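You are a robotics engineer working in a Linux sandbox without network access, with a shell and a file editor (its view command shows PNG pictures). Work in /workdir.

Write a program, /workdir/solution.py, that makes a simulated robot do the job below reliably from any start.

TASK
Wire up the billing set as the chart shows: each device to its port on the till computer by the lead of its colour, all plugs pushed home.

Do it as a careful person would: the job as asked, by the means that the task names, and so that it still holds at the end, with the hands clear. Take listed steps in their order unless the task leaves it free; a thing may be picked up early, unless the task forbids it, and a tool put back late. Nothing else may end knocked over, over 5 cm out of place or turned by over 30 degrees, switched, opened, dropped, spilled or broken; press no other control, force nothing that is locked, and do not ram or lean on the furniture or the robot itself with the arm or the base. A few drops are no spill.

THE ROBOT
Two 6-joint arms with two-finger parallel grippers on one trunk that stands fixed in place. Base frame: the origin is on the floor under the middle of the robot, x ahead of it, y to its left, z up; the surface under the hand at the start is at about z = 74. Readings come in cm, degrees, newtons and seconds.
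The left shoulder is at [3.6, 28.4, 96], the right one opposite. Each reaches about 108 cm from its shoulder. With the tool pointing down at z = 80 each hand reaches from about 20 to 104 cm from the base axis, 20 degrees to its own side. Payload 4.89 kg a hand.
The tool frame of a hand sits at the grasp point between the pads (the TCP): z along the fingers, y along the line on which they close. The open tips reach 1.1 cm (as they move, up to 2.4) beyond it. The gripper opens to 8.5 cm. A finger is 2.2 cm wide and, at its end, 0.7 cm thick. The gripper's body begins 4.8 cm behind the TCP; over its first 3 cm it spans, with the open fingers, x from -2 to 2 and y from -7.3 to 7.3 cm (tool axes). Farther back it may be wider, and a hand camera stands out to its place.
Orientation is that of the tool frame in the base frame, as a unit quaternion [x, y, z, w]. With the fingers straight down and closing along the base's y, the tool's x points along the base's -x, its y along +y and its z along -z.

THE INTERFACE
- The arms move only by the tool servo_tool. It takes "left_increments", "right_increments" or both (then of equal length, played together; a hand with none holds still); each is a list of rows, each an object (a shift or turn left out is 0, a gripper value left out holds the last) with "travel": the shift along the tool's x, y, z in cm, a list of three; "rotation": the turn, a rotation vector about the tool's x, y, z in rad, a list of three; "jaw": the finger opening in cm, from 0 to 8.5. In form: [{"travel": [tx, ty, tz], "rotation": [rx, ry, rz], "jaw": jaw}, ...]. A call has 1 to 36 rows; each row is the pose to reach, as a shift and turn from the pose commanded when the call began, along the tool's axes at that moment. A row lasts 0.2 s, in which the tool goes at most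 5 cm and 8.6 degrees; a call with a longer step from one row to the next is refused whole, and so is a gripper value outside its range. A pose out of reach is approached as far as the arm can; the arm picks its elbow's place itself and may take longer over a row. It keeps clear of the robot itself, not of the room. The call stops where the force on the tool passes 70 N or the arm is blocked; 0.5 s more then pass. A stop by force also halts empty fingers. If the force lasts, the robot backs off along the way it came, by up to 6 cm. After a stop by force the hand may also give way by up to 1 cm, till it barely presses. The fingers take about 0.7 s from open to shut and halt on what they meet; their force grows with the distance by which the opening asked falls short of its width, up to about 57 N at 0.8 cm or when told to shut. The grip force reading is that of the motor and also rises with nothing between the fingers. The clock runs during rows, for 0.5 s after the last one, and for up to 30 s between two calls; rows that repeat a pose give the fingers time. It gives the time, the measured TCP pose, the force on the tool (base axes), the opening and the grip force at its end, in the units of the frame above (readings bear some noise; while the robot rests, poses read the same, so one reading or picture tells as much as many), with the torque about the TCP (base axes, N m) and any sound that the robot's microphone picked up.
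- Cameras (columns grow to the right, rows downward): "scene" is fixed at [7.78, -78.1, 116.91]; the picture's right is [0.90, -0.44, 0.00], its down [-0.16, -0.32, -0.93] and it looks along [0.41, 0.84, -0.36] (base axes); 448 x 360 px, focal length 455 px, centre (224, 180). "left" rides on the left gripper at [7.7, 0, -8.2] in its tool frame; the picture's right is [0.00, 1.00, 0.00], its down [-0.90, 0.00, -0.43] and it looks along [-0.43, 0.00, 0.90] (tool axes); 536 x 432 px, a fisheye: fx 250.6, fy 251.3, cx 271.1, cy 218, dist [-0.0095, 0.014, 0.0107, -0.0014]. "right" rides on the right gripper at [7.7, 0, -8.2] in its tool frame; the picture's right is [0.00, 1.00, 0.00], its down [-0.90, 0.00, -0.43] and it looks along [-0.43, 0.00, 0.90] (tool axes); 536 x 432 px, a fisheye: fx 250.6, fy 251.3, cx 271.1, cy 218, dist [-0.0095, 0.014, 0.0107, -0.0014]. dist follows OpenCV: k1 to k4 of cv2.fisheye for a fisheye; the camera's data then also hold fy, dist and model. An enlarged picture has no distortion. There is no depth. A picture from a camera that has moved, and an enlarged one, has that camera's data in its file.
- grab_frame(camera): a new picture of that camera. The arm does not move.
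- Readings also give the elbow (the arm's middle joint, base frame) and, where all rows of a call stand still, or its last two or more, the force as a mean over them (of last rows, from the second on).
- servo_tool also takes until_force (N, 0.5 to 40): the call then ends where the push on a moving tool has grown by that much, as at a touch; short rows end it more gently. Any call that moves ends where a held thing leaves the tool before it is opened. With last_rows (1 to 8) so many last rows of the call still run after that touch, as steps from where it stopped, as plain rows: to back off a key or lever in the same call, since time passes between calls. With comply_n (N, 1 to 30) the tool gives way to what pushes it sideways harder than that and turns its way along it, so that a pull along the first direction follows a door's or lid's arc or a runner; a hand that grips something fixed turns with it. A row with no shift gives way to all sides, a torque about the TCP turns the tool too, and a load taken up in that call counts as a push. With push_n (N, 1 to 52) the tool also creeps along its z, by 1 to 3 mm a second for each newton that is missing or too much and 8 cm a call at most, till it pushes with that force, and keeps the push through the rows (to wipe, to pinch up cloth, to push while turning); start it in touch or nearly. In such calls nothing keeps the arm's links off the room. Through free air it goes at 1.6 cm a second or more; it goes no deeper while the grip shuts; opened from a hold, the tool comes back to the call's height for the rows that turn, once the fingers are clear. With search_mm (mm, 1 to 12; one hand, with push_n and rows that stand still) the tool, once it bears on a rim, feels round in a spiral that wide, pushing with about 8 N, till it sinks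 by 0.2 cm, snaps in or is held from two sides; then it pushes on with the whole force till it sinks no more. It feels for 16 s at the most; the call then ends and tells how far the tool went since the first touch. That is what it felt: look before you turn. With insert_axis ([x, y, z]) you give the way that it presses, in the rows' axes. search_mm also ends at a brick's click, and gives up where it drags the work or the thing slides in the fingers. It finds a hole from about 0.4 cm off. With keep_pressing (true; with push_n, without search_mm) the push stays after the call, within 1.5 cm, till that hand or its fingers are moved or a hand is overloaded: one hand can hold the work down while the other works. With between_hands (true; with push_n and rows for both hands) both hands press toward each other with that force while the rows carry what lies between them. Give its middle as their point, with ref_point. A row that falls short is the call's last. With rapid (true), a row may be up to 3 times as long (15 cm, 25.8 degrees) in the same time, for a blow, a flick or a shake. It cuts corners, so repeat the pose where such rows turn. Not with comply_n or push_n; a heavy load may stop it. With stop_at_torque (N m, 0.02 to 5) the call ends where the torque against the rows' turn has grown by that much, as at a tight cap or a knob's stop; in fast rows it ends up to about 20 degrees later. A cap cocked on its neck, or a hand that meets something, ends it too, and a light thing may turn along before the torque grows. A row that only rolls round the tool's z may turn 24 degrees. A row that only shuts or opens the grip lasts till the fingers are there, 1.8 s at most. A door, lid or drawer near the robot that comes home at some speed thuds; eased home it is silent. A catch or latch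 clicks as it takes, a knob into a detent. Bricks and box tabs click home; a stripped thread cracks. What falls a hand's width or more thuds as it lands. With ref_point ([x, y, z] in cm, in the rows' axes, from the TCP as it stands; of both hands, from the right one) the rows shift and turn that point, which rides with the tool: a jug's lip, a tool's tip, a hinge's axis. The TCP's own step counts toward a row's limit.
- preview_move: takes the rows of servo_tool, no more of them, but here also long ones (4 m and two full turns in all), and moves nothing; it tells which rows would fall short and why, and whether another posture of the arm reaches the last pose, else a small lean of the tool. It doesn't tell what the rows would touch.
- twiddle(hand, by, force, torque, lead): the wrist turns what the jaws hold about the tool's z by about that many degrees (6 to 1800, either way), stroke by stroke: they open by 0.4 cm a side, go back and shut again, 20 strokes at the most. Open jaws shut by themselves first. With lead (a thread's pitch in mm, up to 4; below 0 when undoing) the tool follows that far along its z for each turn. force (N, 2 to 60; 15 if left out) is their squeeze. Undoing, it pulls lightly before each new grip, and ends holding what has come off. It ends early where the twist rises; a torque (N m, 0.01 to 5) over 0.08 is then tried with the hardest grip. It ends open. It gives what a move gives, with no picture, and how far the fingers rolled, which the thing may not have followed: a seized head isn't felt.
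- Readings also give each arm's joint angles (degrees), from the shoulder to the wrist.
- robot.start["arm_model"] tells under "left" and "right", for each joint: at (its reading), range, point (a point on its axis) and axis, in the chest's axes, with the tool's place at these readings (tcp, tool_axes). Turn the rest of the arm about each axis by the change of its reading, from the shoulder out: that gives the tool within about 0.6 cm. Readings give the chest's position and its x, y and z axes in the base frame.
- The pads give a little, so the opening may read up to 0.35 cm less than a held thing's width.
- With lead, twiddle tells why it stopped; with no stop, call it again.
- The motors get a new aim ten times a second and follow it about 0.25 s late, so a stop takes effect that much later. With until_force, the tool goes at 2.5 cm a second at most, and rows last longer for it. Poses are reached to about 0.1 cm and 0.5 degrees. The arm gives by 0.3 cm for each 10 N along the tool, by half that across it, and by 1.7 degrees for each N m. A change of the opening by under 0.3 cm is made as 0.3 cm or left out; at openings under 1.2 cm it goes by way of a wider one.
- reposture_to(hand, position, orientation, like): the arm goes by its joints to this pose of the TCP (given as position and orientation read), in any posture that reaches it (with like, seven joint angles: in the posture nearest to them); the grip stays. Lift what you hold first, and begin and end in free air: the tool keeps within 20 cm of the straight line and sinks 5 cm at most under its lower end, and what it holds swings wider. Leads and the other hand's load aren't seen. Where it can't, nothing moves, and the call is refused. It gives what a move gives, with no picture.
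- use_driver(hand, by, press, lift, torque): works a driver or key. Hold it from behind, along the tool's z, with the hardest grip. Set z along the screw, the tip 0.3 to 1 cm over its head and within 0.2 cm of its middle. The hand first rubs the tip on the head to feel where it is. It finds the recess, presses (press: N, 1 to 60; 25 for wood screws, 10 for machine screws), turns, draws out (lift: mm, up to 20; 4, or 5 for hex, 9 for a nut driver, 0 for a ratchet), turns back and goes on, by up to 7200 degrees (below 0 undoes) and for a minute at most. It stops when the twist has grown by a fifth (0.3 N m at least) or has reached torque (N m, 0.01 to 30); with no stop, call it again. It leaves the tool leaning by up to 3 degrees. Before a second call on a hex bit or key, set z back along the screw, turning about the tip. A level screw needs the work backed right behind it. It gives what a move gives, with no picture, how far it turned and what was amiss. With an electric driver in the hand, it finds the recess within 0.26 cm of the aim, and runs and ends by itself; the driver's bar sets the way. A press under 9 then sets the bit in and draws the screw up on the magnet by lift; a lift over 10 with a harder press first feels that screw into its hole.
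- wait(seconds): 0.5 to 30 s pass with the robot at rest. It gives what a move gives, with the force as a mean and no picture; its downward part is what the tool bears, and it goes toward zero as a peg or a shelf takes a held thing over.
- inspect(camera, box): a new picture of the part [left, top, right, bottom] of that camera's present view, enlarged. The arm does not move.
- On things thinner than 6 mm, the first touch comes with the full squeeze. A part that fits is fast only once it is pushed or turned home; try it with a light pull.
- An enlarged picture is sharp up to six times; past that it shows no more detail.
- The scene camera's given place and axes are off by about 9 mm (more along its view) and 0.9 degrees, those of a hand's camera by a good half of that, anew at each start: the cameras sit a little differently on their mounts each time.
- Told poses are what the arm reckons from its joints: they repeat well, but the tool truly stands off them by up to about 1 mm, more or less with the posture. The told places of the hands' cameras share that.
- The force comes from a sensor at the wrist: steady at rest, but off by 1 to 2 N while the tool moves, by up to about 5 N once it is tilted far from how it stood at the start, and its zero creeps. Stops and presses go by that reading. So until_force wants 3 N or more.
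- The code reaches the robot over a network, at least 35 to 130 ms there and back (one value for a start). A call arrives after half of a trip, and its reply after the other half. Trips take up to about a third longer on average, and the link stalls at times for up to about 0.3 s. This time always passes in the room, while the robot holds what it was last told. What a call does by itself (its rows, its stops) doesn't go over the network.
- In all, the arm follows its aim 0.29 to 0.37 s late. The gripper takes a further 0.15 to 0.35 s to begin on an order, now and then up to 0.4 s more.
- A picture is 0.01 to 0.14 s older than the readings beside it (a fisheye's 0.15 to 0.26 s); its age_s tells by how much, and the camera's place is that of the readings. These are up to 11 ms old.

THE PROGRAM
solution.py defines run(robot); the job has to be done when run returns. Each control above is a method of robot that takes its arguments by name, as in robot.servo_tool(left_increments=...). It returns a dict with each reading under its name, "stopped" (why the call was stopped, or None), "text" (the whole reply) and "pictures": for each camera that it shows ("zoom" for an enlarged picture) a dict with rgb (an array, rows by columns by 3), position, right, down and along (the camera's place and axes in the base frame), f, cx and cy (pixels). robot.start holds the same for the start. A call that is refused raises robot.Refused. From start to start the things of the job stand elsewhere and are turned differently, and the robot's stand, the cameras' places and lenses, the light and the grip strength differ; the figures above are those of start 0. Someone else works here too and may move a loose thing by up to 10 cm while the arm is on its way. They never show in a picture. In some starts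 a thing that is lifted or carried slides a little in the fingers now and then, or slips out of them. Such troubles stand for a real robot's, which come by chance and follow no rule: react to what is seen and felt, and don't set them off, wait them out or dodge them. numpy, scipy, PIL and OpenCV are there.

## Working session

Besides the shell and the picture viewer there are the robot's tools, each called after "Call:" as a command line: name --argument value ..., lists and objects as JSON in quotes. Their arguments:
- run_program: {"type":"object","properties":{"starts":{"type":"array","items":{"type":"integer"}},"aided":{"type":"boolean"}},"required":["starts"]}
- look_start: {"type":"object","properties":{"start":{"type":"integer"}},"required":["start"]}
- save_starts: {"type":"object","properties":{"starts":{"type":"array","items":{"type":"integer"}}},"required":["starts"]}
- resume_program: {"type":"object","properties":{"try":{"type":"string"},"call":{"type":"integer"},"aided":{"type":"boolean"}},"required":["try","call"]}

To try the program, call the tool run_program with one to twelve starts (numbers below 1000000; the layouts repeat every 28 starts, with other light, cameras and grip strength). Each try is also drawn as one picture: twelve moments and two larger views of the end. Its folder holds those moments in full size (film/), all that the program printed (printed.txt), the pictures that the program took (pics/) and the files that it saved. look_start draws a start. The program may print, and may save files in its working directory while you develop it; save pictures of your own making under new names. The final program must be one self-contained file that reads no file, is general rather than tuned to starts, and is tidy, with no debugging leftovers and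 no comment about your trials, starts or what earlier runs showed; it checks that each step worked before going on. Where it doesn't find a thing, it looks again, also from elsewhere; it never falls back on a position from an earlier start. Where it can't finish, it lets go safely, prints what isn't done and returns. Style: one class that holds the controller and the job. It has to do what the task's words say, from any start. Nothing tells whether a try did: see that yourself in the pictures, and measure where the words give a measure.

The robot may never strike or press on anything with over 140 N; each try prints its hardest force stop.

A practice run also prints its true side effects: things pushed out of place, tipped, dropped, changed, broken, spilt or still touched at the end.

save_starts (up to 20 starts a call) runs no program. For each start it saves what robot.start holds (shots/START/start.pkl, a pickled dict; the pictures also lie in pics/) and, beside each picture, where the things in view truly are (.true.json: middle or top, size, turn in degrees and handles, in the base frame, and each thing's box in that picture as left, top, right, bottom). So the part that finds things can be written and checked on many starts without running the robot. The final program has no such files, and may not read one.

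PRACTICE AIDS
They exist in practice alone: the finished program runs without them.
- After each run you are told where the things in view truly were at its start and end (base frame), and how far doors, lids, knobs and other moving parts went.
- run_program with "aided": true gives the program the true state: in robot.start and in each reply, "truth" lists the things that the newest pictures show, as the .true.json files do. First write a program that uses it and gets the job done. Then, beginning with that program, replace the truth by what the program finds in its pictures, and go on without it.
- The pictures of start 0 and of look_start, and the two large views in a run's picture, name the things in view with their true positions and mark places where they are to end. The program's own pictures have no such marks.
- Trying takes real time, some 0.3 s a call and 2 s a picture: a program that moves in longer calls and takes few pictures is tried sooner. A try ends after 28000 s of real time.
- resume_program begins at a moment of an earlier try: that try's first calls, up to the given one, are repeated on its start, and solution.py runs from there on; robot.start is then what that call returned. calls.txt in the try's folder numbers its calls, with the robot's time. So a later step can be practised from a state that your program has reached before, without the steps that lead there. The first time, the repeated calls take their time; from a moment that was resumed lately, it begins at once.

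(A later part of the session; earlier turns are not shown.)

```bash
cd /workdir && ls && wc -l src/*.py && cat src/a_head.py src/b_table.py
```

```text
b_haul.py
b_sl.py
ba.npy
ba2.npy
dbg.py
ds.py
dv.py
e1.py
e10.py
e11.py
e12.py
e13.py
e14.py
e15.py
e16.py
e17.py
e18.py
e2.py
e3.py
e4.py
e5.py
e6.py
e7.py
e8.py
e9.py
ed.py
he_0.npy
he_16.npy
lab1.py
lay.py
layouts.pkl
lg.sh
lib.py
meas.py
meas2.py
meas3.py
meas4.py
meas5.py
mk.sh
mont.py
pics
pl.py
res.py
runs
sh.py
shots
sim.py
solution.py
sq.py
src
src_v1
src_v2
src_v3
src_v4
src_v4a
st1.py
start0
sv.py
t1.py
t10.py
t11.py
t12.py
t13.py
t14.py
t15.py
t16.py
t17.py
t18.py
t19.py
t2.py
t20.py
t21.py
t3.py
t4.py
t5.py
t6.py
t7.py
t8.py
t9.py
view
x1.py
  273 src/a_head.py
  147 src/b_table.py
  156 src/b_ugrip.py
   82 src/b_vhold.py
  224 src/c_core.py
  583 src/d_job.py
   61 src/z_dev.py
 1526 total
"""Wire up the billing set: each device to its port on the till, by the lead of its colour.

Lengths are in cm and angles in degrees, in the base frame unless a name says otherwise.
A "place" is (x, y, yaw) on the table. A plug's yaw points along its tip, a socket's into it.
"""
import collections
import itertools

import cv2
import numpy as np
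from scipy.optimize import least_squares
from scipy.sparse import coo_matrix
from scipy.sparse.csgraph import dijkstra
from scipy.spatial.transform import Rotation

HANDS = ("left", "right")
SIDE = {"left": 1, "right": -1}
OTHER = {"left": "right", "right": "left"}
UP = np.array([0.0, 0.0, 1.0])

# The billing set. Every socket sits under a label in the colour of its lead.
TABLE_Z, SOCKET_Z, LABEL_Z = 74.0, 76.2, 77.7
LABEL_SIZE = (3.35, 0.97)
PORTS = {"red": 8.0, "blue": 4.0, "white": 0.0, "green": -4.0, "yellow": -8.0}
COLOURS = tuple(PORTS)
ENDS = ("device", "till")
DEVICE = {"red": "reader", "blue": "printer", "white": "power supply", "green": "display",
          "yellow": "card terminal"}
DEVICE_HAND = {"red": "left", "blue": "left", "white": "right", "green": "right", "yellow": "right"}
LABEL_CHROMA = {"red": (0.55, -0.05), "blue": (-0.2, 0.35), "white": (0.0, 0.0),
                "green": (-0.4, -0.35), "yellow": (0.15, -1.1)}
RIM = {"red": (1.4, 0.63), "blue": (1.4, 0.63), "white": (0.72, 0.72), "green": (1.6, 0.63),
       "yellow": (1.37, 0.965)}
# Housings as blocks of (setback from the face, depth, width, height).
BLOCKS = {"till": [(0, 12.6, 20.8, 5.4)], "blue": [(0, 12.5, 10.5, 10.7)],
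          "red": [(0, 9.5, 7, 5.4), (2.5, 6, 7, 13.5)],
          "green": [(0, 9.5, 7, 5.4), (2.5, 5, 12, 18)],
          "yellow": [(0, 11.5, 6.8, 5.9)], "white": [(0, 12, 5.2, 4.8)]}

# The gripper fits before the reader's socket only if the printer's is this far from it.
PRINTER_SPACING = 12.8

# Plugs as (width, thickness, length of the metal tip).
PLUG = {"red": (1.7, 1.1, 0.9), "blue": (1.7, 1.1, 0.9), "white": (1.3, 1.3, 0.9),
        "green": (2.0, 1.2, 0.9), "yellow": (1.6, 1.4, 1.3)}
BODY, CABLE = 2.8, 0.4
LEAD_SPAN = 44.0
LYING_Z = TABLE_Z + 0.6
CELL = 0.1

# What hinders a grasp or snarls a lead is rated; at this rating the lead is moved first.
TOO_AWKWARD = 8.0

# The gripper.
CAMERA_IN_TOOL = np.array([7.7, 0.0, -8.2])
FINGERTIP = 2.43
TILT, UPRIGHT = 9.0, 2.0
GAPE = 1.1
CARRYING_Z = 85.0
ARM_BASE = {hand: np.array([6.0, SIDE[hand] * 42.0]) for hand in HANDS}


def heading(yaw):
    """The level unit vector that points at this yaw."""
    return np.array([np.cos(np.radians(yaw)), np.sin(np.radians(yaw)), 0.0])


def wrap(angle):
    return (angle + 180) % 360 - 180


def level_axes(yaw):
    """Columns ahead, left and up of something that stands level at this yaw."""
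    return np.stack([heading(yaw), heading(yaw + 90), UP], axis=1)


def tool_axes(yaw, tilt):
    """Fingers down and leaning towards yaw by tilt, with the camera behind them."""
    lean = Rotation.from_euler("y", -tilt, degrees=True).as_matrix()
    return level_axes(yaw) @ lean @ np.diag([-1.0, 1.0, -1.0])


def located(place, z, local):
    """Points given as (ahead, left, up) of a place at height z."""
    return np.array([place[0], place[1], z]) + np.asarray(local, float) @ level_axes(place[2]).T


def beside(place, offset):
    """The place that lies this far to the left of another."""
    return np.array([*located(place, 0, [0, offset, 0])[:2], place[2]])


def viewpoint(target, distance, yaw, tilt, off_axis=24):
    """The tool's pose that shows a point from this distance, clear of the fingers."""
    axes = tool_axes(yaw, tilt)
    eye = target - distance * tool_axes(yaw, tilt + off_axis)[:, 2]
    return eye - axes @ CAMERA_IN_TOOL, axes


def remounted(view, mount):
    """The view with its camera shifted by mount[:3] and turned by mount[3:], in tool axes."""
    tool = view["tool"][1]
    turn = Rotation.from_rotvec(tool @ mount[3:]).as_matrix()
    return {**view, "eye": view["told"][0] + tool @ mount[:3], "axes": view["told"][1] @ turn.T}


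def project(view, points):
    local = (points - view["eye"]) @ view["axes"].T
    return view["centre"] + view["f"] * local[..., :2] / np.maximum(local[..., 2:], 1e-3)


def sample(image, pixels):
    """The image's values at a grid of pixel positions; NaN outside of it."""
    grid = pixels.reshape(-1, pixels.shape[-2], 2).astype(np.float32)
    values = cv2.remap(image, grid, None, cv2.INTER_LINEAR, borderValue=(np.nan,) * 4)
    return values.reshape(pixels.shape[:-1] + image.shape[2:])


def tint(rgb, colour):
    """How strongly each pixel shows this colour."""
    red, green, blue = np.moveaxis(rgb, -1, 0)
    if colour == "white":
        return rgb.min(axis=-1)
    return {"red": red - (green + blue) / 2, "blue": blue - (red + green) / 2,
            "green": green - (red + blue) / 2, "yellow": (red + green) / 2 - blue}[colour]


def chroma(rgb):
    """Colour without brightness: the logarithms of red and blue over green."""
    level = np.log(rgb + 8)
    return level[..., [0, 2]] - level[..., [1]]


def label_maps(view, place, reach):
    """Try a label at each point of a grid round a place.

    Gives the points, how much brighter a label there is than its surround, and its chroma.
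    """
    step = 0.1
    ahead, left = np.meshgrid(np.arange(-reach[0], reach[0], 0.2),
                              np.arange(-reach[1], reach[1], step), indexing="ij")
    points = located(place, LABEL_Z, np.stack([ahead, left, 0 * left], axis=-1))

    def band(*heights):
        return np.mean([sample(view["rgb"], project(view, points + UP * z)) for z in heights], 0)

    def patch(image, width, offset=0.0):
        count = int(width / step) | 1
        mean = cv2.filter2D(image, -1, np.full((1, count), 1 / count))
        return np.roll(mean, round(offset / step), axis=1)

    upper, lower = band(0.15, 0.33), band(-0.15, -0.33)
    middle = (upper + lower) / 2
    inside = np.array([patch(middle, 1, offset) for offset in (-1.1, 0, 1.1)]
                      + [patch(upper, 3), patch(lower, 3)])
    around = np.array([patch(band(0.8), 3), patch(band(-0.8, -0.95), 3),
                       patch(middle, 0.3, 2), patch(middle, 0.3, -2)])
    contrast = np.log((inside.max(-1).min(0) + 15) / (around.max(-1).max(0) + 15))
    contrast[:, :22] = contrast[:, -22:] = np.nan
    return points, contrast, chroma(inside.mean(0))


def find_labels(view, place, reach, row, shades, turns=(0, -8, 8, -18, 18)):
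    """The best score and place of a row {colour: offset} of labels near a place."""
    best = (-np.inf, place)
    for turn in turns:
        yaw = place[2] + turn
        points, contrast, shade = label_maps(view, (*place[:2], yaw), np.add(reach, (0, 2.2)))
        total = 0
        for colour, offset in row.items():
            miss = np.linalg.norm(shade - shades[colour], axis=-1)
            score = np.tanh(2 * contrast) * np.exp(-(miss / (0.2 + 0.4 * np.hypot(*shades[colour]))) ** 2)
            score = np.fmax(score, 0)
            give = np.ones((2 * round(abs(offset) / 3) + 1, 2 * round(abs(offset)) + 1), np.uint8)
            score = 0.8 * cv2.dilate(score, give) + 0.2 * score
            total = total + np.roll(score, -round(offset / 0.1), axis=1)
        index = np.unravel_index(total.argmax(), total.shape)
        if total[index] > best[0]:
            best = (total[index], np.array([*points[index][:2], yaw]))
    return best


def find_edges(view, image, segments, span):
    """Look for the outline of a bright thing across the given segments (n, 2, 3).

    The segments run anticlockwise as the camera sees them. Gives for each a pixel on the
    outermost strong edge, the outward normal there, and the edge's steepness.
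    """
    ends = project(view, segments)
    along = ends[:, 1] - ends[:, 0]
    normal = along[:, ::-1] * (-1, 1) / np.linalg.norm(along, axis=1, keepdims=True)
    line = ends[:, :1] + np.linspace(0, 1, 16)[:, None] * along[:, None]
    offsets = np.linspace(span, -span, 61)
    profile = sample(image, line[:, :, None] + offsets[:, None] * normal[:, None, None]).mean(1)
    slope = np.nan_to_num(np.gradient(profile, axis=1)) / (span / 30)
    found = np.zeros(len(slope))
    for k, rise in enumerate(slope):
        first = peak = np.argmax(rise >= 0.6 * rise.max())
        while peak + 1 < len(rise) and rise[peak + 1] >= 0.6 * rise.max():
            peak += 1
        found[k] = np.average(offsets[first:peak + 1],
                              weights=np.maximum(rise[first:peak + 1] - 0.6 * rise.max(), 1e-6))
    return ends.mean(1) + found[:, None] * normal, normal, slope.max(1)


def edge_misses(view, segments, edges):
    """How far, in pixels, each segment lies from the edge that was found for it."""
    return ((project(view, segments.mean(1)) - edges[0]) * edges[1]).sum(1)


def label_outline(place):
    """Eight segments on a label's edge."""
    w, h = np.divide(LABEL_SIZE, 2)
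    stops = np.linspace(0.2 - w, w - 0.2, 4)
    half = [((0, a, h), (0, b, h)) for a, b in zip(stops, stops[1:])]
    half = np.array(half + [((0, w, h - 0.15), (0, w, 0.15 - h))])
    return located(place, LABEL_Z, np.concatenate([half, -half]))


def label_edges(view, place, colour, slack):
    """The edges of a label that is expected within slack of a place."""
    span = slack * view["f"] / np.linalg.norm(located(place, LABEL_Z, [0, 0, 0]) - view["eye"])
    return find_edges(view, tint(view["rgb"], colour), label_outline(place), span)


def fit_labels(view, place, row):
    """Refine the place of a row of labels by their edges; gives it and the misfit in cm."""
    scale = np.linalg.norm(located(place, LABEL_Z, [0, 0, 0]) - view["eye"]) / view["f"]

    def misses(trial):
        return np.concatenate([edge_misses(view, label_outline(beside(trial, row[colour])), found)
                               for colour, found in edges.items()]) * scale

    for slack in (0.35, 0.22):
        edges = {colour: label_edges(view, beside(place, offset), colour, slack)
                 for colour, offset in row.items()}
        fit = least_squares(misses, place, loss="soft_l1", f_scale=0.03)
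        place = fit.x
    return place, np.median(abs(fit.fun))


def label_shade(view, place):
    """The mean chroma of the middle of the label at a place."""
    left, up = np.meshgrid(np.linspace(-0.9, 0.9, 31), (-0.33, -0.15, 0.15, 0.33))
    points = located(place, LABEL_Z, np.stack([0 * left, left, up], axis=-1))
    return chroma(sample(view["rgb"], project(view, points)).mean((0, 1)))


def fit_mount(views, places):
    """Fit a camera's mount and the till's place to views of the till's labels.

    Each view may also be a little off by itself. Gives the mount, the place and the misfit in cm.
    """
    sightings = [{} for _ in views]
    for (view, place, edges), colour in itertools.product(zip(views, places, sightings), COLOURS):
        score, label = find_labels(view, beside(place, PORTS[colour]), (2.5, 1.5), {colour: 0},
                                   LABEL_CHROMA, turns=(0,))
        if score > 0.15:
            edges[colour] = label_edges(view, fit_labels(view, label, {colour: 0})[0], colour, 0.25)

    def misses(trial):
        errors, own = [], trial[9:].reshape(-1, 6)
        for view, edges, extra in zip(views, sightings, own):
            view = remounted(view, trial[:6] + extra)
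            scale = np.linalg.norm(located(trial[6:9], LABEL_Z, [0, 0, 0]) - view["eye"]) / view["f"]
            errors += [edge_misses(view, label_outline(beside(trial[6:9], PORTS[colour])), found) * scale
                       for colour, found in edges.items()]
        return np.concatenate(errors + [trial[:6] * np.repeat((0.01, 1.0), 3),
                                        (own * np.repeat((0.4, 12), 3)).ravel()])

    start = np.r_[np.zeros(6), np.mean(places, axis=0), np.zeros(6 * len(views))]
    fit = least_squares(misses, start, loss="soft_l1", f_scale=0.03, x_scale="jac")
    return fit.x[:6], fit.x[6:9], np.median(abs(fit.fun)) + abs(fit.x[9:]).max() / 10


def table_grid(low, high):
    """Points at the height of a lying plug, a cell apart, between two corners."""
    x, y = np.meshgrid(np.arange(low[0], high[0], CELL), np.arange(low[1], high[1], CELL), indexing="ij")
    return np.stack([x, y, np.full_like(x, LYING_Z)], axis=-1)


def bare_table(top):
    """What a picture of the table from above would show without the leads and devices."""
    bright, shade = top.sum(-1), chroma(top)
    usual = np.median(shade[bright >= np.median(bright)], axis=0)
    plain = (np.linalg.norm(shade - usual, axis=-1) < 0.25) & (bright > 0.25 * np.median(bright))
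    plain = cv2.erode(plain.astype(np.float32), np.ones((3, 3), np.uint8))[..., None]
    spread = cv2.GaussianBlur(np.dstack([top * plain, plain]), (0, 0), 1 / CELL) + 1e-4
    filled = np.where(plain, top, spread[..., :3] / spread[..., 3:])
    return cv2.medianBlur(filled.astype(np.uint8), 45).astype(np.float32), spread[..., 3] > 0.03


def lead_masks(view, grid):
    """For each colour, how strongly a lead of that colour shows at each grid point (1 is sure)."""
    soft = cv2.GaussianBlur(view["rgb"], (0, 0), view["f"] / 700)
    top = np.nan_to_num(sample(soft, project(view, grid)))
    seen = top.any(-1)
    top[~seen] = np.median(top[seen], axis=0) if seen.any() else 0
    ground, near_table = bare_table(top)
    red, green, blue = np.moveaxis(np.log((top + 8) / (ground + 8)), -1, 0)
    signs = {"red": [(red - green - 0.15) / 0.35, (red - blue - 0.1) / 0.35],
             "green": [(green - red - 0.12) / 0.3, (green - blue + 0.1) / 0.2],
             "blue": [(blue - red - 0.3) / 0.45, (blue - green - 0.15) / 0.3],
             "yellow": [(red - blue - 0.3) / 0.35, (green - blue - 0.25) / 0.35, (red - green + 0.2) / 0.08],
             "white": [(blue - 0.08) / 0.17, (blue - red - 0.03) / 0.09, (red + 0.12) / 0.12]}
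    return {colour: np.maximum(np.min(tests, axis=0), 0) * (seen & near_table)
            for colour, tests in signs.items()}


def on_grid(mask, grid, points):
    """A mask's values at points of the table; 0 off the grid."""
    return np.nan_to_num(sample(mask, ((points[..., :2] - grid[0, 0, :2]) / CELL)[..., ::-1]))


def patch_points(ahead, left):
    return np.array(list(itertools.product(ahead, left, [0.0])))


def plug_scores(mask, grid, places, colour, eye):
    """How well a plug with its cable behind it fits the mask at each of the places."""
    width, thickness, _ = PLUG[colour]
    ahead, left = (np.stack([np.cos(yaw), np.sin(yaw)], axis=-1)
                   for yaw in (np.radians(places[:, 2]), np.radians(places[:, 2] + 90)))
    slant = (places[:, :2] - eye[:2]) / (eye[2] - LYING_Z) * (thickness - 0.3)
    ahead = ahead * (BODY + abs((slant * ahead).sum(1, keepdims=True))) / 2
    left = left * (width + abs((slant * left).sum(1, keepdims=True))) / 2

    def cover(along, across):
        local = patch_points(along, across)
        points = places[:, None, :2] + local[:, :1] * ahead[:, None] + local[:, 1:2] * left[:, None]
        return on_grid(mask, grid, points).reshape(len(places), len(along), len(across))

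    body = cover(np.linspace(-0.88, 0.88, 7), np.linspace(-0.78, 0.78, 4)).mean((1, 2))
    flanks = cover(np.linspace(-0.8, 0.8, 4), (-1.3, 1.3)).mean((1, 2))
    ends = cover((-1.18, 1.18), (-0.8, 0.8)).mean((1, 2))
    cable = cover((-1.4, -1.8, -2.2), (-0.25, 0, 0.25)).max(2).mean(1)
    beyond = cover((1.6, 2.0), (-0.2, 0, 0.2)).mean((1, 2))
    return body - 0.5 * flanks - 0.4 * ends + 0.3 * (cable - beyond)


def find_plugs(mask, grid, colour, eyes):
    """The places of the plugs that a colour's mask shows, the best first."""
    mask = cv2.GaussianBlur(np.minimum(mask, 1), (0, 0), 0.8)
    bulk = cv2.GaussianBlur(mask, (0, 0), 0.55 / CELL)
    peaks = grid[(bulk > 0.42) & (bulk == cv2.dilate(bulk, np.ones((15, 15), np.uint8)))]
    found = []
    for peak in peaks[:25]:
        eye = min(eyes, key=lambda eye: np.linalg.norm(eye - peak))
        place = np.array([*peak[:2], 0.0])
        for shift, turns in ((0.9, np.arange(0, 360, 12)), (0.3, np.arange(-9, 10, 3)),
                             (0.1, np.arange(-3, 4))):
            shifts = np.linspace(-shift, shift, 7)
            places = place + np.array(list(itertools.product(shifts, shifts, turns)))
            scores = plug_scores(mask, grid, places, colour, eye)
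            place = places[scores.argmax()]
        found.append((scores.max(), np.array([*place[:2], wrap(place[2])])))
    plugs = []
    for score, place in sorted(found, key=lambda plug: -plug[0]):
        if score > 0.7 and all(np.linalg.norm(place[:2] - other[:2]) > 1.6 for other in plugs):
            plugs.append(place)
    return plugs


def trace_cable(masks, grid, colour, start, end=None):
    """The course of a lead between two points: along its colour, else under other leads.

    Without an end, the lead is followed as far as it shows.
    """
    any_lead = np.minimum(np.max(list(masks.values()), axis=0), 1)
    own = np.minimum(masks[colour], 2)[::2, ::2]
    cost = 1 / (0.02 + own + 0.15 * any_lead[::2, ::2])
    points = grid[::2, ::2].reshape(-1, 3)
    index = np.arange(cost.size).reshape(cost.shape)
    pairs = [(index[1:], index[:-1], 1), (index[:, 1:], index[:, :-1], 1),
             (index[1:, 1:], index[:-1, :-1], 1.41), (index[1:, :-1], index[:-1, 1:], 1.41)]
    a, b, length = (np.concatenate(part) for part in
                    zip(*[(a.ravel(), b.ravel(), np.full(a.size, length)) for a, b, length in pairs]))
    graph = coo_matrix((length * (cost.flat[a] + cost.flat[b]), (a, b)), shape=(cost.size,) * 2)

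    def nearest(point):
        return np.linalg.norm(points[:, :2] - point[:2], axis=1).argmin()

    effort, before = dijkstra(graph, directed=False, indices=nearest(start), return_predecessors=True)
    course = [(effort * (effort < 700) * (own.ravel() > 1)).argmax() if end is None else nearest(end)]
    while before[course[-1]] >= 0:
        course.append(before[course[-1]])
    return points[course[::-1]]


def bearing(vector):
    return np.degrees(np.arctan2(vector[1], vector[0]))


def guess_plug(masks, grid, colour, start):
    """The likely place of a plug that doesn't show: at the far end of its cable; else None."""
    course = trace_cable(masks, grid, colour, start)
    if len(course) < 40 or on_grid(masks[colour], grid, course).mean() < 0.6:
        return None
    return np.array([*course[-7, :2], bearing(course[-7] - course[-25])])


def covered_by(masks, grid, colour, course):
    """The other leads that lie on this one's course."""
    own = on_grid(masks[colour], grid, course)
    hidden = np.maximum(1 - own / (0.6 * np.median(own) + 1e-3), 0) * 2 * CELL
    others = [other for other in masks if other != colour]
    shown = np.array([on_grid(masks[other], grid, course) for other in others])
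    return [other for k, other in enumerate(others)
            if hidden[(shown.argmax(0) == k) & (shown[k] > 0.6)].sum() > 0.2]


def align_front(mask, grid, place, colour, eye):
    """A plug's place, set lengthwise by its upper front edge as an eye behind it sees that."""
    width, thickness, _ = PLUG[colour]
    ahead = np.arange(0.3, 2.2, 0.05)
    rays = located(place, TABLE_Z + thickness, patch_points(ahead, np.linspace(-0.35, 0.35, 5) * width)) - eye
    shown = on_grid(mask, grid, eye + rays * (LYING_Z - eye[2]) / rays[:, 2:]).reshape(len(ahead), -1)
    profile = np.minimum(shown / max(np.median(shown[:8]), 0.5), 1).mean(1)
    drop = profile[:-4] - profile[4:]
    return place + (ahead[drop.argmax() + 3] - BODY / 2) * heading(place[2])
```

```bash
cd /workdir && cat src/b_ugrip.py src/b_vhold.py
```

```text
def grasp_pose(place, height, tilt=TILT):
    """The tool's pose that takes what lies at a place, with the fingertips at this height."""
    axes = tool_axes(place[2], tilt)
    return located(place, TABLE_Z + height, [-0.2, 0, 0]) - FINGERTIP * axes[:, 2], axes


def gripped(place, width, side):
    """The place and width that the fingers close on.

    From a side (1 is its left, -1 its right), a plug is taken by its ends, next to its cable.
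    """
    if not side:
        return place, width
    return np.array([*located(place, 0, [0.55, 1.25 * side, 0])[:2], wrap(place[2] - 90 * side)]), 4.3


def raised(pose, height):
    return pose[0] + UP * height, pose[1]


def hand_axes(tool):
    """The axes (ahead, left, up) of a plug that was taken as it lay flat."""
    return tool @ tool_axes(0, TILT).T


def plugging_pose(socket, grip, gap):
    """The tool's pose that holds a plug's body this far in front of a socket.

    A grip is the plug's (ahead, left, up, pitch) from the TCP, in the hand's axes.
    """
    axes = tool_axes(socket[2], TILT - grip[3])
    return located(socket, SOCKET_Z, [-BODY / 2 - gap, 0, 0]) - hand_axes(axes) @ grip[:3], axes


def gripper_points(opening):
    """Points on the outside of the gripper and its camera, in tool axes."""
    rings = [(1.1, opening / 2 + 0.7, 0), (1.1, opening / 2 + 1.4, 3.0), (1.4, opening / 2 + 3.1, 3.8),
             (1.4, opening / 2 + 3.1, 5.8), (2.0, 6.5, 8.5), (3.8, 6.0, 10.2)]
    points = [(a * x, b * y, FINGERTIP - back) for x, y, back in rings
              for a in (-1, 0, 1) for b in (-1, 1)]
    return np.array(points + list(itertools.product((6, 10), (-3, 0, 3), (-6.5,))))


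def clearance(points, blocks):
    """The least level distance from the points to any block that reaches up to them."""
    x, y, yaw, setback, depth, width, height = np.array([(*place, *block) for place, block in blocks]).reshape(-1, 7).T
    local = (points[:, :1] - x + 1j * (points[:, 1:2] - y)) * np.exp(-1j * np.radians(yaw))
    outside = np.maximum(abs(local.real - setback - depth / 2) - depth / 2, abs(local.imag) - width / 2)
    return outside[points[:, 2:] < TABLE_Z + height + 0.3].min(initial=20)


def plug_block(colour, height=0.0):
    """A plug with its tip and the sleeve behind it, as a block about the plug's place."""
    width, thickness, tip = PLUG[colour]
    return -BODY / 2 - 0.8, BODY + 0.8 + tip, width, height + thickness


def finger_points(place, width):
    """Points of the table that the fingers cover as they close on something this wide."""
    across = np.outer((-1, 1), width / 2 + np.array([0.2, 0.9, 1.55])).ravel()
    return located(place, LYING_Z, patch_points((-1.4, -0.2, 1.0), across))


def area_under(mask, grid, place, ahead, half_width):
    """The area (cm2) that a mask covers in a box about a place."""
    local = np.stack(np.meshgrid(np.arange(*ahead, CELL), np.arange(-half_width, half_width, CELL), 0.0), -1)
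    return on_grid(mask, grid, located(place, 0, local[:, :, 0])).sum() * CELL ** 2


def crowding(others, grid, place, width):
    """The area of other leads where the fingers would close on a place."""
    return area_under(others, grid, place, (-1.4, 1.0), width / 2 + 1.3)


def overlaid(others, grid, place, width):
    """Whether another lead lies on a plug."""
    return area_under(others, grid, place, (-1.2, 1.2), width / 2 - 0.1) > 0.2


def other_leads(masks, colour):
    """Where a lead of any other colour shows."""
    return np.float32(np.max([mask for other, mask in masks.items() if other != colour], axis=0) > 0.8)


def loop_between(sockets):
    """About the course that a lead takes between two sockets."""
    middle, half = np.mean(sockets, axis=0), abs(sockets[0][1] - sockets[1][1]) / 2
    depth = 2 + 0.87 * np.sqrt(max(LEAD_SPAN ** 2 / 4 - half ** 2, 0))
    angles = np.linspace(0, np.pi, 60)
    across = np.sign(np.cos(angles)) * abs(np.cos(angles)) ** (2 / 3)
    return middle[:2] + np.stack([-depth * abs(np.sin(angles)) ** (2 / 3), (half + 1) * across], axis=-1)


def depth_in(loop, point):
    """How far inside a loop a point lies; below 0 outside of it."""
    return cv2.pointPolygonTest(loop[:, :2].astype(np.float32), point[:2].tolist(), True)


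def distance_to(course, points):
    """The least level distance from any of the points to a course."""
    return np.linalg.norm(course[:, None, :2] - points[:, :2], axis=-1).min()


def find_cable(mask, grid, place):
    """The place of the cable that runs by a place, in a list that is empty if there is none."""
    local = (grid[mask > 0.8] - located(place, LYING_Z, [0, 0, 0])) @ level_axes(place[2])
    local = local[(abs(local[:, 0]) < 1.5) & (abs(local[:, 1]) < 1.3)]
    if len(local) < 40:
        return []
    slope, left = np.polyfit(local[:, 0], local[:, 1], 1)
    return [beside(place, left) + (0, 0, bearing((1, slope)))]


def rim_points(colour, grow):
    """Points round a socket's rim, grown by so much, as (ahead, left, up)."""
    w, h = np.divide(RIM[colour], 2)
    if colour == "white":
        angles = np.linspace(0, 2 * np.pi, 24, endpoint=False)
        return (w + grow) * np.stack([0 * angles, np.cos(angles), np.sin(angles)], axis=-1)
    run = np.linspace(-0.8, 0.8, 6)
    half = np.array([(0, t * w, h + grow) for t in run] + [(0, w + grow, t * h) for t in run])
    return np.concatenate([half, -half])


def find_rim(view, place, colour, reach):
    """The score (up to 1) and place of the best thin, bright rim of a socket near a place."""
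    for blur, span, count in ((0.03, reach, int(reach / 0.03) | 1), (0.015, 0.08, 17)):
        light = np.log(softened(view, located(place, SOCKET_Z, [0, 0, 0]), blur).min(-1) + 10)
        steps = np.linspace(-span, span, count)
        shifts = patch_points(steps, steps)[:, None]
        inner, line, outer = (
            sample(light, project(view, located(place, SOCKET_Z, shifts + rim_points(colour, grow))))
            for grow in (-0.13, 0, 0.13))
        ridge = np.nan_to_num(line - np.maximum(inner, outer))
        scores = (np.tanh(ridge / 0.2) + 0.1 * np.tanh(ridge)).mean(1) / 1.1
        place = np.array([*located(place, 0, shifts[scores.argmax(), 0])[:2], place[2]])
    return scores.max(), place


def arc_lengths(course):
    """How far along a lead each point of its course lies."""
    arc = np.r_[0, np.cumsum(np.linalg.norm(np.diff(course, axis=0), axis=1))]
    return arc * min(1, (LEAD_SPAN + 1) / max(arc[-1], 1))


def drawn_along(end, start, target, length):
    """Where a lead's end comes to lie when a point this far along the lead is drawn to a target."""
    if length < 1:
        return target
    for point in np.linspace(start[:2], target[:2], 6)[1:]:
        behind = end[:2] - point
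        if np.linalg.norm(behind) > length:
            end = np.r_[point + behind * length / np.linalg.norm(behind), bearing(behind)]
    return end


def plug_shade(rgb, colour):
    """How strongly each pixel shows a plug's colour, with shadows partly evened out."""
    return np.maximum(tint(rgb, colour), 0) / np.sqrt(rgb.max(-1) + 10)


def softened(view, point, blur):
    """The view's picture, blurred by so many cm at a point."""
    return cv2.GaussianBlur(view["rgb"], (0, 0), blur * view["f"] / np.linalg.norm(point - view["eye"]))


def held_points(view, grips, local):
    """Where points (m, 3) of a held plug are, for each of the grips (n, 4)."""
    position, tool = view["tool"]
    pitched = Rotation.from_euler("y", -grips[:, 3:], degrees=True).as_matrix()
    return position + (local @ pitched.transpose(0, 2, 1) + grips[:, None, :3]) @ hand_axes(tool).T


def edge_strips(colour):
    """Rows of points on either side of a plug's upper front, lower rear and upper rear edges."""
    a, w, t = BODY / 2, PLUG[colour][0] / 2, PLUG[colour][1] / 2
    middle = np.linspace(-0.7, 0.7, 6) * w
    corners = np.outer((-1, 1), np.linspace(0.45, w - 0.1, 3)).ravel()
    rows = [(a - 0.08, middle, t - 0.08), (a - 0.03, middle, t - 0.03),
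            (0.08 - a, corners, 0.08 - t), (0.03 - a, corners, 0.03 - t),
            (0.15 - a, middle, t), (-a, middle, t - 0.15)]
    return np.array([(ahead, left, up) for ahead, lefts, up in rows for left in lefts])


def fit_grip(view, grip, colour):
    """See how high and how steeply a plug sits in the fingers, beginning with how it sat before."""
    rgb = softened(view, view["tool"][0], 0.022)
    image = np.dstack([plug_shade(rgb, colour), np.log(rgb + 10).mean(-1), 4 * chroma(rgb)])
    steps = np.array(list(itertools.product([0], [0], np.arange(-1.0, 0.8, 0.025), np.arange(-24, 25, 1.5))))
    values = sample(image, project(view, held_points(view, grip + steps, edge_strips(colour))))
    sides = values.reshape(len(steps), 3, 2, -1, 4).mean(3)
    change = np.nan_to_num(sides[:, :, 0] - sides[:, :, 1])
    front = np.maximum(change[:, 0, 0], 0)
    rear = np.log1p(np.linalg.norm(change[:, 1:, 1:], axis=-1) / 0.2) @ (1, 0.5)
    scores = 3 * front / (front.max() + 1e-6) + rear - abs(steps) @ (0, 0, 0.5, 0.04)
    return grip + steps[scores.argmax()]


def held_aside(view, grip, colour):
    """How far to the left of the middle between the fingers a held plug shows."""
    w, t = PLUG[colour][0] / 2, PLUG[colour][1] / 2
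    image = plug_shade(softened(view, view["tool"][0], 0.022), colour)
    grips = np.array([(grip[0], left, *grip[2:]) for left in np.linspace(-0.4, 0.4, 81)])
    points = patch_points(np.linspace(-1, 1, 6), (0.05 - w, w - 0.05, -0.05 - w, w + 0.05)) + (0, 0, t - 0.12)
    values = np.nan_to_num(sample(image, project(view, held_points(view, grips, points))))
    inside, outside = np.log(values + 0.15 * values.max() + 1e-3).reshape(-1, 6, 2, 2).mean((1, 3)).T
    return grips[(inside - outside).argmax(), 1]


def plug_outline(colour, grow):
    """Points by the front, side and rear edges of a plug that is seen from behind and above."""
    w, t = PLUG[colour][0] / 2 - 0.015, PLUG[colour][1] / 2 - 0.12
    a, corner = BODY / 2 - 0.12, 0.065 + grow / np.sqrt(2)
    left = np.array([(a + corner, w / 2 - 0.075, t + corner), (-a, w + grow, 0.025),
                     (-a - corner, w / 2 + 0.16, -t - corner)])
    return np.concatenate([left, left * (1, -1, 1)])


def plug_gap(view, socket, colour):
    """The score (up to 1) of the best plug in a socket, and how far its body stands off the face."""
    steps = np.array(list(itertools.product(np.arange(-0.2, PLUG[colour][2] + 0.2, 0.05),
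                                            np.linspace(-0.2, 0.2, 5), np.linspace(-0.08, 0.08, 5),
                                            np.linspace(-0.08, 0.08, 5))))
    gap, left, rise, skew = steps.T[:, :, None]

    def shown(local):
        back = BODY / 2 - local[:, 0]
        points = np.stack([-gap - back, local[:, 1] + left + skew * back, local[:, 2] + rise * back], axis=-1)
        return sample(image, project(view, located(socket, SOCKET_Z, points)))

    image = plug_shade(softened(view, located(socket, SOCKET_Z, [-BODY / 2, 0, 0]), 0.03), colour)
    level = np.percentile(np.nan_to_num(shown(np.zeros((1, 3)))), 70)
    image = np.minimum(image / max(level, 2), 1) ** 2
    scores = np.nan_to_num(shown(plug_outline(colour, -0.07)) - shown(plug_outline(colour, 0.07))).mean(1)
    scores -= abs(steps) @ (0, 0.1, 0.6, 0.3)
    return scores.max(), steps[scores.argmax(), 0]
```

```bash
cd /workdir && cat src/c_core.py
```

```text
class Wiring:
    """Drives the two hands and their cameras, and does the job with them."""

    def __init__(self, robot):
        self.robot = robot
        self.reading = robot.start
        self.aim = {hand: self.pose(hand) for hand in HANDS}
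        self.lens = {hand: (robot.start["pictures"][hand], self.pose(hand)) for hand in HANDS}
        self.mount = {hand: np.zeros(6) for hand in HANDS}
        self.shades = {hand: dict(LABEL_CHROMA) for hand in HANDS}
        self.counter = np.zeros(3)
        self.places = {}
        self.grid, self.others, self.plugs, self.courses, self.covers = None, {}, {}, {}, {}
        self.grips = {}
        self.misreadings = {hand: [np.zeros(4)] for hand in HANDS}
        self.filled = {}
        self.missed = []
        self.setbacks, self.tugs = collections.Counter(), collections.Counter()

    # ----- moving -----

    def pose(self, hand):
        return (np.array(self.reading[f"{hand}_position"], float),
                Rotation.from_quat(self.reading[f"{hand}_orientation"]).as_matrix())

    def force(self, hand):
        return np.array(self.reading[f"{hand}_contact_force"], float)

    def width(self, hand):
        return self.reading[f"{hand}_width"]

    def offset(self, hand, pose):
        """The shift and turn from the commanded pose to another, in tool axes."""
        position, axes = self.aim[hand]
        return (pose[0] - position) @ axes, Rotation.from_matrix(axes.T @ pose[1]).as_rotvec()

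    def move(self, goals, jaws=None, step=4.0, hold=1, touching=False, **options):
        """Take the hands straight to their poses, together; tells whether they got there."""
        offsets = {hand: self.offset(hand, pose) for hand, pose in goals.items()}
        count = max(max(np.linalg.norm(shift) / step, np.degrees(np.linalg.norm(turn)) / 7.5)
                    for shift, turn in offsets.values())
        count = int(np.clip(np.ceil(count), 1, 36 - hold))
        parts = [k / count for k in range(1, count + 1)] + [1] * hold
        for hand, (shift, turn) in offsets.items():
            jaw = {"jaw": jaws[hand]} if jaws and hand in jaws else {}
            options[f"{hand}_increments"] = [
                {"travel": (shift * part).tolist(), "rotation": (turn * part).tolist(), **jaw}
                for part in parts]
        self.reading = self.robot.servo_tool(**options)
        stopped = self.reading["stopped"] or ""
        arrived = not stopped
        for hand, goal in goals.items():
            self.aim[hand] = goal
            shift, turn = self.offset(hand, self.pose(hand))
            astray = np.linalg.norm(shift) > 0.4 or np.linalg.norm(turn) > 0.04
            if stopped or (astray and not touching):
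                self.aim[hand], arrived = self.pose(hand), False
            elif not touching:
                self.aim[hand] = (goal[0] + goal[1] @ shift / 3,
                                  goal[1] @ Rotation.from_rotvec(turn / 3).as_matrix())
        for hand in list(self.grips):
            if self.width(hand) < 0.9 or f"({hand} hand): the held thing left" in stopped:
                del self.grips[hand]
        return arrived

    def convey(self, goals, **options):
        """Move hands that hold plugs; if one loses its plug, the move is taken up again."""
        held = len(self.grips)
        arrived = self.move(goals, step=2.5, hold=0, **options)
        return self.convey(goals, **options) if len(self.grips) < held else arrived

    def reaches(self, hand, *poses):
        """Whether the hand could go through these poses from where it is."""
        rows = [{"travel": shift.tolist(), "rotation": turn.tolist()}
                for shift, turn in (self.offset(hand, pose) for pose in poses)]
        reply = self.robot.preview_move(**{f"{hand}_increments": rows})
        return "every row is in reach" in reply["text"]

    def parked(self, hand):
        return np.array([38.0, self.counter[1] + SIDE[hand] * 34, 102.0]), tool_axes(0, 0)

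    def at_height(self, hand, z):
        position, axes = self.aim[hand]
        return np.r_[position[:2], z], axes

    # ----- finding the till and the devices -----

    def look(self, hand, target, angle):
        """An enlarged picture that reaches this angle to each side of a point."""
        lens, (then_position, then_axes) = self.lens[hand]
        position, axes = self.pose(hand)
        seen = then_position + then_axes @ ((target - position) @ axes) - lens["position"]
        right, down, along = np.array([lens["right"], lens["down"], lens["along"]]) @ seen
        across = max(np.hypot(right, down), 1e-6)
        pixel = np.array([right, down]) / across * np.arctan2(across, along) * lens["f"]
        size = np.array(lens["rgb"].shape[1::-1])
        half = min(int(lens["f"] * np.radians(angle)), size.min() // 2)
        pixel = np.clip(pixel + (lens["cx"], lens["cy"]), half, size - half).astype(int)
        box = [*(pixel - half).tolist(), *(pixel + half).tolist()]
        zoom = self.robot.inspect(camera=hand, box=box)["pictures"]["zoom"]
        view = {"rgb": zoom["rgb"].astype(np.float32), "f": zoom["f"], "tool": (position, axes),
                "centre": np.array([zoom["cx"], zoom["cy"]]),
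                "told": (np.array(zoom["position"]),
                         np.array([zoom["right"], zoom["down"], zoom["along"]]))}
        return remounted(view, self.mount[hand])

    def find_counter(self):
        """Find the till's row of labels roughly, from one place after another."""
        for x, y in ((40, 0), (36, 16), (36, -16), (50, 0), (32, 0)):
            self.move({hand: (np.array([x, y + SIDE[hand] * 14, 99.0]), tool_axes(0, 28))
                       for hand in HANDS}, hold=2)
            views = [self.look(hand, np.array([x + 17, y + SIDE[hand] * 9, LABEL_Z]), 35)
                     for hand in HANDS]
            score, place = max((find_labels(view, (x + 17, y, 0), (12, 26), PORTS, LABEL_CHROMA)
                                for view in views), key=lambda found: found[0])
            if score > 2:
                self.places["till"], self.counter = place, place * (1, 1, 0)
                return
        raise RuntimeError("the till was not found")

    def calibrate(self, hand):
        """Work out how this hand's camera sits on its mount, from four views of the till."""
        side = SIDE[hand]
        for distance in (23, 25, 21):
            self.mount[hand] = np.zeros(6)
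            target = located(self.places["till"], LABEL_Z, [0, 0, 0])
            views, places = [], []
            for yaw, tilt in ((0, 12), (side * 28, 25), (0, 40), (-side * 38, 25)):
                self.move({hand: viewpoint(target, distance, yaw, tilt),
                           OTHER[hand]: self.parked(OTHER[hand])}, hold=2)
                view = self.look(hand, target, 29)
                score, place = find_labels(view, self.places["till"], (4, 14), PORTS, LABEL_CHROMA)
                if score > 1.5:
                    views.append(view)
                    places.append(place)
            if len(views) >= 3:
                mount, place, misfit = fit_mount(views, places)
                self.note("mount", hand, mount, place, misfit)
                if misfit < 0.08:
                    self.mount[hand], self.places["till"], self.counter = mount, place, place * (1, 1, 0)
                    views = [remounted(view, mount) for view in views]
                    self.shades[hand] = {
                        colour: np.nanmedian([label_shade(view, beside(place, offset)) for view in views], 0)
                        for colour, offset in PORTS.items()}
                    return
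            self.find_counter()
        raise RuntimeError(f"the {hand} camera could not be calibrated")

    def seek(self, hand, view, name):
        """Note where the till, or the device of a colour, stands; tells whether the view shows it."""
        if name == "till":
            row, around, reach = PORTS, self.counter, (12, 20)
        else:
            row, around, reach = {name: 0}, beside(self.counter, SIDE[DEVICE_HAND[name]] * 26), (12, 15)
        score, place = find_labels(view, around, reach, row, self.shades[hand], (0, -8, 8, -18, 18, -32, 32))
        place, misfit = fit_labels(view, place, row)
        found = score > 0.4 * len(row) and misfit < (0.16 if name == "till" else 0.08)
        if not found or name not in self.places or abs(place - self.places[name]) @ (1, 1, .2) > 0.9: self.note("seek", name, found, score, place, misfit, self.places.get(name))  # dev
        if found and (name != "till" or (abs(place - self.places[name]) > (0.8, 0.6, 3)).any()):
            self.places[name] = place
        return found

    def find_set(self):
        """Find the till and the devices anew, looking from elsewhere for those that don't show."""
        missing = ["till", *COLOURS]
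        for offset, tilt in ((22, 22), (16, 14), (28, 14), (34, 28)):
            targets = {hand: located(self.counter, LABEL_Z, [0, SIDE[hand] * offset, 0]) for hand in HANDS}
            self.move({hand: viewpoint(target, 27, 0, tilt) for hand, target in targets.items()},
                      dict.fromkeys(HANDS, 8.5), hold=2)
            if "till" in missing:
                if self.seek("left", self.look("left", located(self.counter, LABEL_Z, [0, 0, 0]), 23), "till"):
                    missing.remove("till")
            for hand, target in targets.items():
                wanted = [name for name in missing if DEVICE_HAND.get(name) == hand]
                view = self.look(hand, target, 30) if wanted else None
                missing = [name for name in missing if not (name in wanted and self.seek(hand, view, name))]
            if not missing:
                return

    def find_again(self, hand, colour, end):
        """Look for a socket that isn't where it was, with the plug still in hand."""
        name = "till" if end == "till" else colour
        self.convey({hand: self.at_height(hand, 88)}, until_force=10)
        for yaw in (0, 20, -20):
            target = located(self.socket(colour, end), LABEL_Z, [0, 0, 0])
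            self.move({hand: viewpoint(target, 29, yaw, 22, 20)}, step=2.5, hold=2)
            if self.seek(hand, self.look(hand, target, 30), name):
                return True
        return False

    def socket(self, colour, end):
        return beside(self.places["till"], PORTS[colour]) if end == "till" else self.places[colour]

    def seat_of(self, colour, end, gap=0.0):
        """The place of a plug that sticks in its socket, this far from home."""
        socket = self.socket(colour, end)
        return socket - (BODY / 2 + gap) * heading(socket[2])

    def set_socket(self, colour, end, place):
        if end == "till":
            self.places["till"] = beside(place, -PORTS[colour])
        else:
            self.places[colour] = place

    def open_ends(self, colour):
        return [end for end in ENDS if (colour, end) not in self.filled]

    def blocks(self):
        """The housings, the plugs in them, and the edge of the next work place on the left."""
        return ([(place, block) for name, place in self.places.items() for block in BLOCKS[name]]
                + [(self.seat_of(*key), plug_block(key[0], 1.6)) for key in self.filled]
                + [(beside(self.counter, 45.5), (-35, 50, 18, 14))])

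    def printer_excess(self):
        """How far the printer would have to move aside to leave room before the reader."""
        if "blue" not in self.places or "red" not in self.places or ("red", "device") in self.filled:
            return 0.0
        across = (self.places["blue"] - self.places["red"])[:2] @ heading(self.places["red"][2] + 90)[:2]
        return PRINTER_SPACING - across if across > 0 else 0.0

    def note(self, *words):  # dev
        pass  # dev
```

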